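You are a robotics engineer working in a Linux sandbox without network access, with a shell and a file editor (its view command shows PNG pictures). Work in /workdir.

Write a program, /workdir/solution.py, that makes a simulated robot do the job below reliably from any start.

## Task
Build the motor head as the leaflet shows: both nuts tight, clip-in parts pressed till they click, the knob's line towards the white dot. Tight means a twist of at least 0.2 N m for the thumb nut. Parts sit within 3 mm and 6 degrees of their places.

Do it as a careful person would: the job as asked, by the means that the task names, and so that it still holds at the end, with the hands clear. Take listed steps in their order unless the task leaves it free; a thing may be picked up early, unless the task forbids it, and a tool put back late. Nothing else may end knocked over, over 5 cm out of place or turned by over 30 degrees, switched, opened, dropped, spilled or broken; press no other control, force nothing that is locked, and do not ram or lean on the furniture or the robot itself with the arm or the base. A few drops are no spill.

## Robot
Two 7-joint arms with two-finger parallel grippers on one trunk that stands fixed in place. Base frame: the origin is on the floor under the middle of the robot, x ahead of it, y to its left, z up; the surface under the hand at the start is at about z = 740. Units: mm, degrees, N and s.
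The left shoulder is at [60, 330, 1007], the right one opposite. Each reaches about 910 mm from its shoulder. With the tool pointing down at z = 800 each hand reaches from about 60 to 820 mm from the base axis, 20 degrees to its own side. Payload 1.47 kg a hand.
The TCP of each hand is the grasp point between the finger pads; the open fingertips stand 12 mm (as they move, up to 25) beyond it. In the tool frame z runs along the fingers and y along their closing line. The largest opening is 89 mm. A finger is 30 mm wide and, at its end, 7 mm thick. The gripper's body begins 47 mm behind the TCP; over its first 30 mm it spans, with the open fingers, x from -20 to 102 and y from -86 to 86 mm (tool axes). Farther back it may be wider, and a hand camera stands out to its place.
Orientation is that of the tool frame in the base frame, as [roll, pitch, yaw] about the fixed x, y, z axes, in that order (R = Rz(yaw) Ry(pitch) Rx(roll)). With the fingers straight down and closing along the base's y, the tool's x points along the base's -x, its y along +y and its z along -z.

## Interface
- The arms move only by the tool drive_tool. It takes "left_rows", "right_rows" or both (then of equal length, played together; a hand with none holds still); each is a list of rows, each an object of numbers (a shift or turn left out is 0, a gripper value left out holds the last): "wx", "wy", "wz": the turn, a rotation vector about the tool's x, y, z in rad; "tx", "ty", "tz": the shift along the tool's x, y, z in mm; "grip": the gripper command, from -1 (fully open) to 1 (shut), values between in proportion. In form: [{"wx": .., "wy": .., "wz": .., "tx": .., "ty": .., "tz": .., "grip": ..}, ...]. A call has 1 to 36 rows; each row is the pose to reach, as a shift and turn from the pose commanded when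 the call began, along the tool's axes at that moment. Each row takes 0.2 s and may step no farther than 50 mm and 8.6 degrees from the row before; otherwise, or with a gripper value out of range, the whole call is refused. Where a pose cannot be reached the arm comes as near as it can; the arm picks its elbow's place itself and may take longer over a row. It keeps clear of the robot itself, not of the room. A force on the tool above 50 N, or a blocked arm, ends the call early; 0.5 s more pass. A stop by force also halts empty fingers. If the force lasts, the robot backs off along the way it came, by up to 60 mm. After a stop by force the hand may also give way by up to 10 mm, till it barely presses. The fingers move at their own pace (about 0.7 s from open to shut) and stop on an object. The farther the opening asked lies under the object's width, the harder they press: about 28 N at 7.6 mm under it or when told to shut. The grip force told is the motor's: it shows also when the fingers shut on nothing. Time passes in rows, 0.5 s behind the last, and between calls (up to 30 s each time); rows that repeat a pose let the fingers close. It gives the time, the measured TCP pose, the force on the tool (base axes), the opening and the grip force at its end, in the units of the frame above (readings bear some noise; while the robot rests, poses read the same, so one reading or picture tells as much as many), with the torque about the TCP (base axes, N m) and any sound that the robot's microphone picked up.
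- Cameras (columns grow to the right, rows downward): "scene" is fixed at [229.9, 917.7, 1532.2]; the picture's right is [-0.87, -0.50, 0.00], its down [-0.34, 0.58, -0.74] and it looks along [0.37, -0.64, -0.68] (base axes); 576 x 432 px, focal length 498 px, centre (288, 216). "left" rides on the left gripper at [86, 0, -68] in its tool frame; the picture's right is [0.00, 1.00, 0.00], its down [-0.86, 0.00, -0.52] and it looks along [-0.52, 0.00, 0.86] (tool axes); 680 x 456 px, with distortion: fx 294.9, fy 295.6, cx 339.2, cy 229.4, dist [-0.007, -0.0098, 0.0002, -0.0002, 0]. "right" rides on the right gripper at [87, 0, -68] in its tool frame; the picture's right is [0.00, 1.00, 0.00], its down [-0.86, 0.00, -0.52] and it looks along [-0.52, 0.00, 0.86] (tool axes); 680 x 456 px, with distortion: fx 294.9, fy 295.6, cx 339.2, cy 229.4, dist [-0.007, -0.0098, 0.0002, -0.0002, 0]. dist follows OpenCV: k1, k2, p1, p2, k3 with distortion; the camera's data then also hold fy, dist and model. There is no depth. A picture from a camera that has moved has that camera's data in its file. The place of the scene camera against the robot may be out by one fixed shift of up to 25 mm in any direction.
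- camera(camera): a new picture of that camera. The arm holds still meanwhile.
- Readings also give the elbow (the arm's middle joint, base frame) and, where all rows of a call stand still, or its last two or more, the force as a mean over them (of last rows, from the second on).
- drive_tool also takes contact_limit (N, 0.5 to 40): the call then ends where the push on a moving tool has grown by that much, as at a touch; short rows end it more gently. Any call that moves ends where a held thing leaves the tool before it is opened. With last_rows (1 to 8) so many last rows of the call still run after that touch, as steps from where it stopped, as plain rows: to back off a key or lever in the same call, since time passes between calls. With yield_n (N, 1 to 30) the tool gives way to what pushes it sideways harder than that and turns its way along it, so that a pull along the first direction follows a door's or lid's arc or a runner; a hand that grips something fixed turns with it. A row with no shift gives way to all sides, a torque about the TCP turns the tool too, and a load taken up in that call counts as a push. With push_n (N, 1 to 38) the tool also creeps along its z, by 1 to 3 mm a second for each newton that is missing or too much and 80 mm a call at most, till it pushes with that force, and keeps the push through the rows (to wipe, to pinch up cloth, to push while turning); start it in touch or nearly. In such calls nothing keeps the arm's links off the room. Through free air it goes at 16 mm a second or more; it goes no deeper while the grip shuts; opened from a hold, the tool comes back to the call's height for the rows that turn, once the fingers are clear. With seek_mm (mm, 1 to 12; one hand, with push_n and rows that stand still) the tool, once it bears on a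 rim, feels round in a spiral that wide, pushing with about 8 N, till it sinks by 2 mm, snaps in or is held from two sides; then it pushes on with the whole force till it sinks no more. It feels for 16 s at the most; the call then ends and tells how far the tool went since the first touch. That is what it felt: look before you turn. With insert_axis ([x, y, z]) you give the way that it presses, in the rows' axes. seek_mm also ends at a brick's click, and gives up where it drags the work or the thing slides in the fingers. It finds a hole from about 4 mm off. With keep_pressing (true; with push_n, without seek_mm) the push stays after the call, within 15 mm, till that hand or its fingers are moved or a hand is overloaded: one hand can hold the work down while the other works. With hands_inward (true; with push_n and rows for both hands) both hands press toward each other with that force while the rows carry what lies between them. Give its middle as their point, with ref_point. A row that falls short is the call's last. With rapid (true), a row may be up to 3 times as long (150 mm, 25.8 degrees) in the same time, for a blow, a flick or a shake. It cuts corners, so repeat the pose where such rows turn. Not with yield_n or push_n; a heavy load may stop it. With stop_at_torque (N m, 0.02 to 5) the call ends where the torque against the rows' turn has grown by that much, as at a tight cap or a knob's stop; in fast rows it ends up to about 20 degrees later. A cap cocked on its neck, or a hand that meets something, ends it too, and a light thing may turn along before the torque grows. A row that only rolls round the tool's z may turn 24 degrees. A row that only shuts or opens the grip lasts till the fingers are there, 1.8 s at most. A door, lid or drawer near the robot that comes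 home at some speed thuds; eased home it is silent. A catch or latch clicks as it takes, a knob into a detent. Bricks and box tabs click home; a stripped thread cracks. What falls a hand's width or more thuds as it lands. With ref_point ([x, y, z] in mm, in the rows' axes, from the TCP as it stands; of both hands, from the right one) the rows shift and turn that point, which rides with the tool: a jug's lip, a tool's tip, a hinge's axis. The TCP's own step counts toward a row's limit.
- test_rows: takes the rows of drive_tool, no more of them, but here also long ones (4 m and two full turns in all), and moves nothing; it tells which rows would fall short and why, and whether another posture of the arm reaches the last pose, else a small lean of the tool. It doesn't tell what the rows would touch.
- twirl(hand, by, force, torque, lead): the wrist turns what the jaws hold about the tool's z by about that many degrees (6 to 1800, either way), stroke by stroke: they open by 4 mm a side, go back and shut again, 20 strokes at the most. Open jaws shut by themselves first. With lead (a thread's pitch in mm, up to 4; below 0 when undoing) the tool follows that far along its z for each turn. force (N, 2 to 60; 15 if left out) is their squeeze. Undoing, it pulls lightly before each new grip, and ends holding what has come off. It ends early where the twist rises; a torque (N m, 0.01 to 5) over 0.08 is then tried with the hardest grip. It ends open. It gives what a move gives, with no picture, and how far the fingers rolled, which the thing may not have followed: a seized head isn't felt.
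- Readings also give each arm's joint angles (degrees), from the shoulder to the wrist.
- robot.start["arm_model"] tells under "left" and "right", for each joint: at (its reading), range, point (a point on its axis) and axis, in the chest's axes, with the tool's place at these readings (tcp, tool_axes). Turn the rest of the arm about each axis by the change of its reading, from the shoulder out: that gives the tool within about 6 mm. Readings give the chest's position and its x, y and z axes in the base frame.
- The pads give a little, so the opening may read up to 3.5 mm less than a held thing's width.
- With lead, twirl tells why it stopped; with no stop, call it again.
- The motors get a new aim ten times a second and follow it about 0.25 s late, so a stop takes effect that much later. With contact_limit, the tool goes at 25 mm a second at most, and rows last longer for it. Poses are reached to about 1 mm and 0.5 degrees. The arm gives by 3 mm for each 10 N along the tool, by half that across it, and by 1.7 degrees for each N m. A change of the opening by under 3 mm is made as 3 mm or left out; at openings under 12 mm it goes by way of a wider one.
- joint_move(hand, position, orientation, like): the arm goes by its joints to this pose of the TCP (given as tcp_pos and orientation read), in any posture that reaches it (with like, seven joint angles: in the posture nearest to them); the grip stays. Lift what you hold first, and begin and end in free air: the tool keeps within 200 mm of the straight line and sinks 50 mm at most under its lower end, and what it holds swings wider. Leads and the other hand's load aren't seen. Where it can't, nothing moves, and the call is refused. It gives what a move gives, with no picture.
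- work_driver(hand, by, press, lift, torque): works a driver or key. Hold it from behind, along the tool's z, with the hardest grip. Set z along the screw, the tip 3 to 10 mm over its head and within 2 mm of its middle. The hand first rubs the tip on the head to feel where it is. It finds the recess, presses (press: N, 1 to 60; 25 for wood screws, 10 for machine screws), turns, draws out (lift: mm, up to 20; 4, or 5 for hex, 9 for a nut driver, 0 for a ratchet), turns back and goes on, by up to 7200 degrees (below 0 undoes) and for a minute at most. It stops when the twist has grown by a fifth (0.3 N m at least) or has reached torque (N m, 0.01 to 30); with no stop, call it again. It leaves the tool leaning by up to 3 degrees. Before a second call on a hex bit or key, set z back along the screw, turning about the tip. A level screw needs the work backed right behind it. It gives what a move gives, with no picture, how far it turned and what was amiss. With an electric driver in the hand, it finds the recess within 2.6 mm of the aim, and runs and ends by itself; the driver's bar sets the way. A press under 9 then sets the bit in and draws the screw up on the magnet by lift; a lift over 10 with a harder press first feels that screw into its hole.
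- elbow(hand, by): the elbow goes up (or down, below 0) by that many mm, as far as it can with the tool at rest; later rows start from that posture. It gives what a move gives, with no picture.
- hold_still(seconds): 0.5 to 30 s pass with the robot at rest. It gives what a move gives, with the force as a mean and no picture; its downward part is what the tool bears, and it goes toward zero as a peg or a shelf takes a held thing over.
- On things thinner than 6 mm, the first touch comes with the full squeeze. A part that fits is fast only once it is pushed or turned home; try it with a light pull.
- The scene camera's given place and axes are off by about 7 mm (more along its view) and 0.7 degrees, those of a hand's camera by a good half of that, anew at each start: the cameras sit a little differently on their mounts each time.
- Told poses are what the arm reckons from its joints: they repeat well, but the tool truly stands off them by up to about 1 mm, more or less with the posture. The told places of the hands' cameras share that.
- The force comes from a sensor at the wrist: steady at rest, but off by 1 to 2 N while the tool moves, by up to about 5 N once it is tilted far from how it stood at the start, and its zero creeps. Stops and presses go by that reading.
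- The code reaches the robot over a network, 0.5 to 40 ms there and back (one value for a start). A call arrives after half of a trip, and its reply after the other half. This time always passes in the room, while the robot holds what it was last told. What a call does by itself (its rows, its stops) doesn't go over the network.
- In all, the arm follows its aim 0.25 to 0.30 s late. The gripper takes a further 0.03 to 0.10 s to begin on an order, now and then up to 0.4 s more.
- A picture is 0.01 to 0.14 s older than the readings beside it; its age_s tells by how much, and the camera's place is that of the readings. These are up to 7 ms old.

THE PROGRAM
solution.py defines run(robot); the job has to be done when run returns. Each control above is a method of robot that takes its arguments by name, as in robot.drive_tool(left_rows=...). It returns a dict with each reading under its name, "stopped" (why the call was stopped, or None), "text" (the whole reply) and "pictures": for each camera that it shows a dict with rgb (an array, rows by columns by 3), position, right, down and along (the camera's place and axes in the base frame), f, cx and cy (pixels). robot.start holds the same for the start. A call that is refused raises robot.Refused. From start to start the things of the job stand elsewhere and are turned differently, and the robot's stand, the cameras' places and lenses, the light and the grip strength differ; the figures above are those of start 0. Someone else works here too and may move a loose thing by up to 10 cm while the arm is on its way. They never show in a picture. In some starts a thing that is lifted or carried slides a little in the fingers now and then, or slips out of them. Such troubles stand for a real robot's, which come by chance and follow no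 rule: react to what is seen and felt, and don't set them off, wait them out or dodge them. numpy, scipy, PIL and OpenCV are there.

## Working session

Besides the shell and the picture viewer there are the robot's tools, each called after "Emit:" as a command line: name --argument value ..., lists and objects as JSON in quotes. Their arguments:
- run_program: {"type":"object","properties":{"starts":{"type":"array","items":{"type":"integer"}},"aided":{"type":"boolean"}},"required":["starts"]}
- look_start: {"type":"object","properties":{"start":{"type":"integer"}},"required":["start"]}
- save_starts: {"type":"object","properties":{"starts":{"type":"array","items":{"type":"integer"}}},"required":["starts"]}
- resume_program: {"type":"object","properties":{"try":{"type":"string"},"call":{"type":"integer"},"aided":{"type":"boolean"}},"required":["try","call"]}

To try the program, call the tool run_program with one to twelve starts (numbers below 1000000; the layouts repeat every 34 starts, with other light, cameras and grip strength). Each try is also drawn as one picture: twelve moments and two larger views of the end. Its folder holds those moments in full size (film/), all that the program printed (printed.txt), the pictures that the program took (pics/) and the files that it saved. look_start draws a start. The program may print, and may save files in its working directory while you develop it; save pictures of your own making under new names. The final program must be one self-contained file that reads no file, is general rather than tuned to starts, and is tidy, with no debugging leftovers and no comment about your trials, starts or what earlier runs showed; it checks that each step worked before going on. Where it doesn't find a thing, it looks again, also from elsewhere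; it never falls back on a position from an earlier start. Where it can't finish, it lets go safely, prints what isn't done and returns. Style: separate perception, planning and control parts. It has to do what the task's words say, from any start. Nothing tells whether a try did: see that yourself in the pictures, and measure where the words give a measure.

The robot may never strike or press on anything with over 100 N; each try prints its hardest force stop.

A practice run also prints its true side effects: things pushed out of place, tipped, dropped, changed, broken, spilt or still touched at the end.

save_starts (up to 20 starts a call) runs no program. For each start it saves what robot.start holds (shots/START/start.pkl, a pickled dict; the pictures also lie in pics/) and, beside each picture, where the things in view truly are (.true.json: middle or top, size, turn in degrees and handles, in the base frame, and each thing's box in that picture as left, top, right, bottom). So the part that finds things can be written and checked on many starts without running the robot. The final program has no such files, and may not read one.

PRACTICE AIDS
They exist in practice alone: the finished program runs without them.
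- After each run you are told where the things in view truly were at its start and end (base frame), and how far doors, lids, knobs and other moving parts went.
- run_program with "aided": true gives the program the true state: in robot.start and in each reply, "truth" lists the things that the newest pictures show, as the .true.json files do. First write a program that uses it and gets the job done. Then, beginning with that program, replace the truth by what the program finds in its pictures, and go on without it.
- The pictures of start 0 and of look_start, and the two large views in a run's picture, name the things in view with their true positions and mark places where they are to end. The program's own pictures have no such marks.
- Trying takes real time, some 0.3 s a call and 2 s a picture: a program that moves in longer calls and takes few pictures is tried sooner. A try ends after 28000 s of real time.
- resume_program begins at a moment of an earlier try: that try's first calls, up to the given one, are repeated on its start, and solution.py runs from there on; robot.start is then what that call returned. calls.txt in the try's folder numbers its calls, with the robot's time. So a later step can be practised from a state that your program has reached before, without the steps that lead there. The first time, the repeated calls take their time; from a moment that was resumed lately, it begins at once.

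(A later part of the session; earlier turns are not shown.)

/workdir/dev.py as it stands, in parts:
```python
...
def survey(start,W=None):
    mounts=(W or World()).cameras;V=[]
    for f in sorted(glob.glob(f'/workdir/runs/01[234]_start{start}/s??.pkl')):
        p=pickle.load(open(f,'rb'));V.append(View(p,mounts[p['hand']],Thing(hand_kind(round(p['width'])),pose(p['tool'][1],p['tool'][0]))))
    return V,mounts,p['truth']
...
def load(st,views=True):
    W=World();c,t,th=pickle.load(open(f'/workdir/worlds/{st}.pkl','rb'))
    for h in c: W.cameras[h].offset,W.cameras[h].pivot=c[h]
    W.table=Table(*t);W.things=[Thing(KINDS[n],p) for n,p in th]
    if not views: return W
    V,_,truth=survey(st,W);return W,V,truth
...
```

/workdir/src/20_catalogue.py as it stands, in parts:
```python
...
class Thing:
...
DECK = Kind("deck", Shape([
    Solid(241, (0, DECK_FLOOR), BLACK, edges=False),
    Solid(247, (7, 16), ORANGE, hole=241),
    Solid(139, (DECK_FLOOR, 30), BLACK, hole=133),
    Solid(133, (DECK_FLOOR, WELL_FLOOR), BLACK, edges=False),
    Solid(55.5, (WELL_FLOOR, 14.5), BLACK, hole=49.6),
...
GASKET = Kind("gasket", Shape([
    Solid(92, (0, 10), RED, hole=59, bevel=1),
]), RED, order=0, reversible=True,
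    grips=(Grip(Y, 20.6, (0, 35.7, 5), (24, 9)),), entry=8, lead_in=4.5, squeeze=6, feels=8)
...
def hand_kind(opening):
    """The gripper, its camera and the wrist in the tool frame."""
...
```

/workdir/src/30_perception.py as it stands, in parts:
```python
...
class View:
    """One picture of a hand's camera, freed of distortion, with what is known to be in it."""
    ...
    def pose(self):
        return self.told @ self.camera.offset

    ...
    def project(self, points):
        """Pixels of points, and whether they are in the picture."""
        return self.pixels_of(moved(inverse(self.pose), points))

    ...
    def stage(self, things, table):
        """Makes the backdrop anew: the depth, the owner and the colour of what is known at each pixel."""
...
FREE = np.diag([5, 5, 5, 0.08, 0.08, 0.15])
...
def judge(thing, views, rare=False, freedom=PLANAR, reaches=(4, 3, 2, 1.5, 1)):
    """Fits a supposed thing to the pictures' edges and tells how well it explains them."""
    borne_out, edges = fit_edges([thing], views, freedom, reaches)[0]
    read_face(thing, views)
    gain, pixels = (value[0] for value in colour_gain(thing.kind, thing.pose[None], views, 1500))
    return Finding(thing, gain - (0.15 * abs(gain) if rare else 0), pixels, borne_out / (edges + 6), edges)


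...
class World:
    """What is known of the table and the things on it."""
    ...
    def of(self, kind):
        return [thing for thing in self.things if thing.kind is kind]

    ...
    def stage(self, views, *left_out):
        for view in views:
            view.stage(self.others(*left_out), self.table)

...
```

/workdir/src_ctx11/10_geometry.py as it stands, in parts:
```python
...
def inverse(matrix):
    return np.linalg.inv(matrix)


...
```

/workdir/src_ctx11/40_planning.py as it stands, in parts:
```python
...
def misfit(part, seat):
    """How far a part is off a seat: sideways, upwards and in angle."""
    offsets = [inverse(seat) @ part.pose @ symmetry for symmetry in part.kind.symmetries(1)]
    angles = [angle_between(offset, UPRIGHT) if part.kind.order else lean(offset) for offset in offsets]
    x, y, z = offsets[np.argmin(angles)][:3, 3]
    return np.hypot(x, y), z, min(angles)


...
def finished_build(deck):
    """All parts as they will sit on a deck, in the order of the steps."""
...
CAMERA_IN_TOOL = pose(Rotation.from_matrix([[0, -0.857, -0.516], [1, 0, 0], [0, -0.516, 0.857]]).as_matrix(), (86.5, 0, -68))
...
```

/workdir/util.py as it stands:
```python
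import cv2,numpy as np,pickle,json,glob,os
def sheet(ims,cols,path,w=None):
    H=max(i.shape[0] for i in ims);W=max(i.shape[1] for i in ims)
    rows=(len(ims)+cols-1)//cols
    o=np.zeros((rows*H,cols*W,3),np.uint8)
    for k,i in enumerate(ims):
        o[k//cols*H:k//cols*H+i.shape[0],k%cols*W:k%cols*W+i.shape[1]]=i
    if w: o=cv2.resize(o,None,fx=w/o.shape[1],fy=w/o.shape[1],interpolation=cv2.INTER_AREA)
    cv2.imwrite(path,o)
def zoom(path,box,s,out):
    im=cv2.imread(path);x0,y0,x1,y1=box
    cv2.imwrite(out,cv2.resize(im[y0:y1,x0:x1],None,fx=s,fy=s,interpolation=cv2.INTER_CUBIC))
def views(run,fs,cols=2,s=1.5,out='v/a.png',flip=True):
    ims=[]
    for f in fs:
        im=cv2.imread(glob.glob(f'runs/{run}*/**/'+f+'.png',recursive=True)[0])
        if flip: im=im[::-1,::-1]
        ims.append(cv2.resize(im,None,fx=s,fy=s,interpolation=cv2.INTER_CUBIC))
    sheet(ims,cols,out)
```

View /workdir/v/a.png

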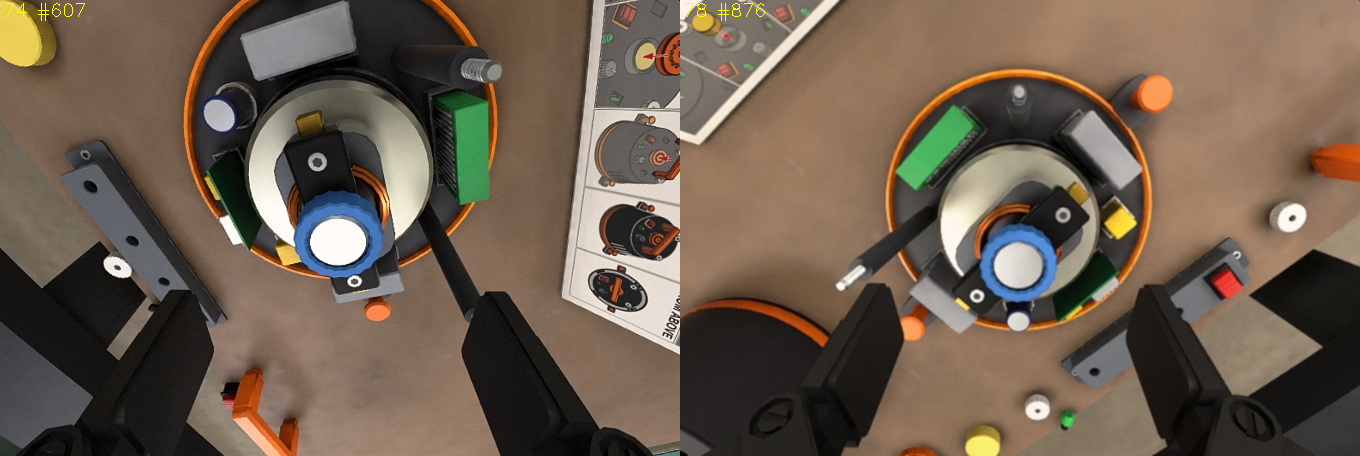

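```bash
cd /workdir && cat > t_meas.py <<'E'
from dev import *
import json,re
for s,call in ((81,965),(78,876),(80,768),(70,683)):
    r=glob.glob('runs/04[23]_start%d'%s)[0];W=World()
    def view(f):
        p=json.load(open(f[:-3]+'json'));p['rgb']=cv2.imread(f)[...,::-1];h=f.split('_')[-1][:-4]
        cam=pose(Rotation.from_matrix(np.stack([p['right'],p['down'],p['along']],1)).as_matrix(),p['position'])
        return View(p,W.cameras[h],Thing(hand_kind(89),cam@inverse(CAMERA_IN_TOOL)))
    P=[p[1] for p in sorted((int(re.match(r'\d+',f.split('/')[-1])[0]),f) for f in glob.glob(r+'/pics/*.png')) if p[0]]
    C=[int(l.split()[0]) for l in open(r+'/calls.txt') if 'camera' in l][-len(P):]
    W.survey([view(f) for f in P[:13]]);deck=W.of(DECK)[0];parts=finished_build(deck)[:11];W.things=[deck]+parts
    V=[view(f) for n,f in zip(C,P) if call-45<n<=call];V=[v for v in V if v.project(deck.centre)[1]]
    W.stage(V,deck);judge(deck,V);out=[]
    for t in parts:
        if t.kind in (GASKET,): continue
        W.stage(V,t);n=Thing(t.kind,t.pose);f=judge(n,V,freedom=FREE);out.append('%s %.1f/%.1f/%.0f s%.2f'%(t.kind.name,*misfit(n,t.pose),f.support))
    print(s,len(V),'; '.join(out))
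E
./py t_meas.py; ./py - <<'E'
import cv2,glob
from util import sheet
sheet([cv2.imread(f) for f in sorted(glob.glob('runs/043_start81/film/*'))[-3:]],3,'v/a.png')
E
cat > solution.py <<'E'
def run(robot):
    robot.joint_move(hand="left", position=[540, 200, 1100], orientation=[180, 0, 180])
    t = robot.camera(camera="left")["truth"]
    t = t["things"] if isinstance(t, dict) else t
    print([(x["name"], x.get("centre"), x.get("tilt")) for x in t if "handle" in x["name"] or "lens" in x["name"]])
E
```

```text
81 6 cord post 0.9/1.3/1 s0.68; cord post 2.1/1.8/2 s0.48; speed board 0.7/-0.7/2 s0.56; capacitor 4.0/0.1/5 s0.73; relay 1.7/-2.3/1 s0.60; silencer 1.3/0.3/1 s0.78; silencer 2.5/0.2/2 s0.50; exhaust filter 1.4/0.1/2 s0.91; motor 1.7/-0.3/1 s0.68; motor mount 0.8/-0.2/2 s0.59
78 4 cord post 1.8/0.0/4 s0.75; cord post 0.7/2.5/0 s0.77; speed board 0.4/-1.2/1 s0.74; capacitor 1.8/-1.3/4 s0.47; relay 1.4/-0.5/1 s0.92; silencer 4.1/-1.1/3 s0.67; silencer 1.2/0.1/1 s0.91; exhaust filter 1.2/-0.3/1 s0.92; motor 0.1/0.1/0 s0.79; motor mount 0.7/0.6/2 s0.51
80 4 cord post 0.8/-0.1/2 s0.76; cord post 0.6/0.2/2 s0.88; speed board 1.0/-1.0/1 s0.53; capacitor 1.5/-2.8/2 s0.60; relay 3.0/-1.9/4 s0.92; silencer 2.7/-0.9/2 s0.70; silencer 1.0/-0.9/2 s0.90; exhaust filter 3.5/-0.0/5 s0.92; motor 0.3/-0.2/1 s0.75; motor mount 0.3/0.5/1 s0.48
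70 4 cord post 0.7/1.6/0 s0.61; cord post 1.1/-1.0/2 s0.86; speed board 1.4/0.3/1 s0.76; capacitor 3.1/-0.7/6 s0.82; relay 1.2/-0.4/3 s0.90; silencer 1.7/0.1/2 s0.72; silencer 3.0/1.0/3 s0.80; exhaust filter 1.2/0.3/1 s0.95; motor 0.7/-0.2/0 s0.87; motor mount 0.9/0.7/1 s0.59
```

Emit:
resume_program --try "043_start80" --call 1082 --aided true

```text
start 80: the program ran to its end; ended at 2485 s after 2 calls; force stops 0; side effects: none; picture: runs/045_start80/film.png
truly, at the start (base frame, mm): head deck middle [606.0, 180.0, 818.0], turned -90.0 degrees; motor gasket middle [834.0, -228.0, 745.0], turned 36.0 degrees; built motor middle [681.0, -100.0, 796.0], turned -89.0 degrees; motor mount middle [573.0, -222.0, 747.0], turned 35.0 degrees; exhaust filter middle [704.0, -238.0, 770.0], turned 137.0 degrees; head cover middle [700.0, 608.0, 814.0], turned -165.0 degrees; air filter pad middle [492.0, 451.0, 747.0], turned -107.0 degrees; silencer block middle [552.0, -123.0, 773.0], turned -2.0 degrees; silencer block middle [407.0, 12.0, 773.0], turned -151.0 degrees; cord post middle [571.0, -31.0, 749.0], turned -70.0 degrees; cord post middle [430.0, 207.0, 772.0], turned -90.0 degrees; speed board middle [675.0, -324.0, 748.0], turned 80.0 degrees; round capacitor middle [376.0, -196.0, 751.0], turned 163.0 degrees; square relay middle [461.0, -78.0, 751.0], turned -119.0 degrees; thumb nut middle [535.0, 384.0, 749.0], turned 19.0 degrees; thumb nut middle [514.0, -16.0, 749.0], turned -105.0 degrees
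truly, at the end (base frame, mm): head deck middle [606.0, 180.0, 818.0], turned -90.0 degrees; head cover middle [606.0, 180.0, 822.0], turned -90.0 degrees; air filter pad middle [606.0, 181.0, 887.0], turned -75.0 degrees; cord post middle [606.0, 36.0, 765.0], turned 135.0 degrees; cord post middle [606.0, 324.0, 765.0], turned -165.0 degrees; thumb nut middle [667.0, 241.0, 889.0], turned 96.0 degrees; thumb nut middle [667.0, 119.0, 889.0], turned 134.0 degrees; red rocker middle [546.0, 223.0, 879.0], turned 90.0 degrees; pilot lens middle [528.0, 181.0, 880.0], turned -136.0 degrees; speed knob middle [547.0, 137.0, 889.0], turned -90.0 degrees; air grille middle [606.0, 180.0, 894.0], turned 80.0 degrees; clip-in handle middle [606.0, 180.0, 904.0], turned 90.0 degrees
[]
```

```bash
cd /workdir && cp final_042.py solution.py && cmp solution.py final_042.py && tail -3 solution.py
```

```text
def run(robot):
    left = Job(robot).build()
    print("Not done: " + ", ".join(kind.name for kind, _, _ in left) + "." if left else "The motor head is built.")
```

View /workdir/v/a.png

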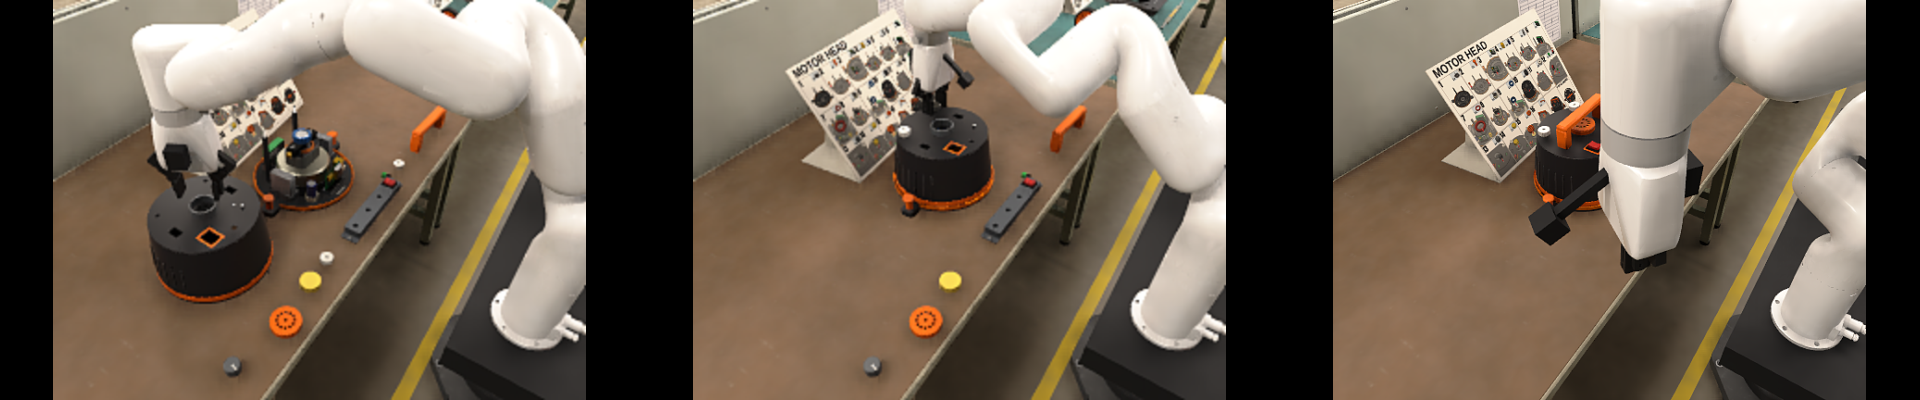

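```bash
cd /workdir && cat > solution.py <<'E'
def run(robot):
    t = robot.camera(camera="left")["truth"]
    t = t["things"] if isinstance(t, dict) else t
    print([(x["name"], x.get("tilt")) for x in t])
E
```

```text
(no output)
```

Emit:
resume_program --try "043_start80" --call 768 --aided true

```text
start 80: the program ran to its end; ended at 1626 s after 1 calls; force stops 0; side effects: none; picture: runs/046_start80/film.png
truly, at the start (base frame, mm): head deck middle [606.0, 180.0, 818.0], turned -90.0 degrees; motor gasket middle [834.0, -228.0, 745.0], turned 36.0 degrees; built motor middle [681.0, -100.0, 796.0], turned -89.0 degrees; motor mount middle [573.0, -222.0, 747.0], turned 35.0 degrees; exhaust filter middle [704.0, -238.0, 770.0], turned 137.0 degrees; head cover middle [700.0, 608.0, 814.0], turned -165.0 degrees; air filter pad middle [492.0, 451.0, 747.0], turned -107.0 degrees; silencer block middle [552.0, -123.0, 773.0], turned -2.0 degrees; silencer block middle [407.0, 12.0, 773.0], turned -151.0 degrees; cord post middle [571.0, -31.0, 749.0], turned -70.0 degrees; cord post middle [430.0, 207.0, 772.0], turned -90.0 degrees; speed board middle [675.0, -324.0, 748.0], turned 80.0 degrees; round capacitor middle [376.0, -196.0, 751.0], turned 163.0 degrees; square relay middle [461.0, -78.0, 751.0], turned -119.0 degrees; thumb nut middle [535.0, 384.0, 749.0], turned 19.0 degrees; thumb nut middle [514.0, -16.0, 749.0], turned -105.0 degrees
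truly, at the end (base frame, mm): head deck middle [606.0, 180.0, 818.0], turned -90.0 degrees; built motor middle [605.0, 180.0, 814.0], turned 90.0 degrees; motor mount middle [605.0, 180.0, 864.0], turned 49.0 degrees; exhaust filter middle [691.0, 180.0, 778.0], turned -90.0 degrees; head cover middle [700.0, 608.0, 814.0], turned -165.0 degrees; air filter pad middle [492.0, 451.0, 747.0], turned -107.0 degrees; silencer block middle [606.0, 94.0, 781.0], turned 90.0 degrees; silencer block middle [606.0, 266.0, 781.0], turned 90.0 degrees; cord post middle [606.0, 36.0, 765.0], turned 135.0 degrees; cord post middle [606.0, 324.0, 765.0], turned -165.0 degrees; speed board middle [520.0, 180.0, 776.0], turned -90.0 degrees; round capacitor middle [544.0, 242.0, 771.0], turned 104.0 degrees; square relay middle [544.0, 118.0, 763.0], turned -90.0 degrees; thumb nut middle [535.0, 384.0, 749.0], turned 19.0 degrees; thumb nut middle [514.0, -16.0, 749.0], turned -105.0 degrees; red rocker middle [430.0, 103.0, 760.0], turned -90.0 degrees
[('head deck', 0), ('motor gasket', 0), ('built motor', 0), ('motor mount', 0), ('exhaust filter', 1), ('head cover', 0), ('air filter pad', 0), ('silencer block', 0), ('silencer block', 0), ('cord post', 0), ('cord post', 0), ('speed board', 0), ('round capacitor', 0), ('square relay', 0), ('thumb nut', 0), ('thumb nut', 0)]
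```

Emit:
resume_program --try "043_start78" --call 876 --aided true

```text
start 78: the program ran to its end; ended at 1861 s after 1 calls; force stops 0; side effects: none; picture: runs/047_start78/film.png
truly, at the start (base frame, mm): head deck middle [613.0, 307.0, 818.0], turned -88.0 degrees; motor gasket middle [862.0, -46.0, 745.0], turned 21.0 degrees; built motor middle [700.0, 25.0, 796.0], turned -82.0 degrees; motor mount middle [633.0, -109.0, 747.0], turned 82.0 degrees; exhaust filter middle [527.0, -76.0, 770.0], turned 172.0 degrees; head cover middle [664.0, 678.0, 814.0], turned 5.0 degrees; air filter pad middle [427.0, 540.0, 747.0], turned -32.0 degrees; silencer block middle [548.0, -197.0, 773.0], turned 11.0 degrees; silencer block middle [703.0, -185.0, 773.0], turned -122.0 degrees; cord post middle [394.0, 258.0, 749.0], turned 75.0 degrees; cord post middle [394.0, 355.0, 749.0], turned 98.0 degrees; speed board middle [555.0, 1.0, 748.0], turned -45.0 degrees; round capacitor middle [464.0, -194.0, 751.0], turned -73.0 degrees; square relay middle [394.0, -9.0, 751.0], turned -83.0 degrees; thumb nut middle [428.0, 448.0, 749.0], turned 70.0 degrees; thumb nut middle [436.0, 118.0, 749.0], turned -106.0 degrees
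truly, at the end (base frame, mm): head deck middle [613.0, 308.0, 818.0], turned -88.0 degrees; built motor middle [613.0, 308.0, 814.0], turned -88.0 degrees; motor mount middle [612.0, 308.0, 864.0], turned 27.0 degrees; exhaust filter middle [699.0, 311.0, 780.0], turned -88.0 degrees; head cover middle [664.0, 678.0, 814.0], turned 5.0 degrees; air filter pad middle [427.0, 540.0, 747.0], turned -32.0 degrees; silencer block middle [617.0, 222.0, 781.0], turned 92.0 degrees; silencer block middle [609.0, 394.0, 781.0], turned -88.0 degrees; cord post middle [619.0, 164.0, 765.0], turned -119.0 degrees; cord post middle [606.0, 452.0, 765.0], turned -103.0 degrees; speed board middle [527.0, 305.0, 776.0], turned -88.0 degrees; round capacitor middle [548.0, 368.0, 771.0], turned 107.0 degrees; square relay middle [553.0, 244.0, 763.0], turned -88.0 degrees; thumb nut middle [428.0, 448.0, 749.0], turned 70.0 degrees; thumb nut middle [436.0, 118.0, 749.0], turned -106.0 degrees; red rocker middle [430.0, 203.0, 760.0], turned -90.0 degrees
[('head deck', 0), ('motor gasket', 0), ('built motor', 0), ('motor mount', 0), ('exhaust filter', 1), ('head cover', 0), ('air filter pad', 0), ('silencer block', 0), ('silencer block', 0), ('cord post', 0), ('cord post', 0), ('speed board', 0), ('round capacitor', 0), ('square relay', 1), ('thumb nut', 0), ('thumb nut', 0)]
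```

```bash
cd /workdir && cp final_042.py solution.py && cmp solution.py final_042.py && ./py lint.py && tail -3 solution.py; cat runs/04[23]_*/printed.txt | grep -c "slipped out"; grep -l "slipped out" runs/04[23]_*/printed.txt | wc -l; cat runs/04[23]_*/printed.txt | grep -c "has slid"
```

```text
unused def run
2907 131
[]
def run(robot):
    left = Job(robot).build()
    print("Not done: " + ", ".join(kind.name for kind, _, _ in left) + "." if left else "The motor head is built.")
9
6
3
```

```bash
cd /workdir && cmp solution.py final_042.py && echo identical && python3 -m py_compile solution.py && echo compiles && wc -l solution.py && grep -nE "open\(|pickle|np\.load|imread|imwrite|truth|\.save\(" solution.py; ls -dt runs/* tries/* 2>/dev/null | head -20
```

```text
identical
compiles
2907 solution.py
runs/047_start78
runs/046_start80
runs/045_start80
runs/044_start81
runs/043_start81
runs/043_start78
runs/043_start80
runs/043_start89
runs/043_start83
runs/043_start82
runs/042_start74
runs/042_start75
runs/042_start70
runs/042_start77
runs/042_start72
runs/042_start68
runs/041_start79
runs/040_start79
runs/039_start90
runs/038_start71
```

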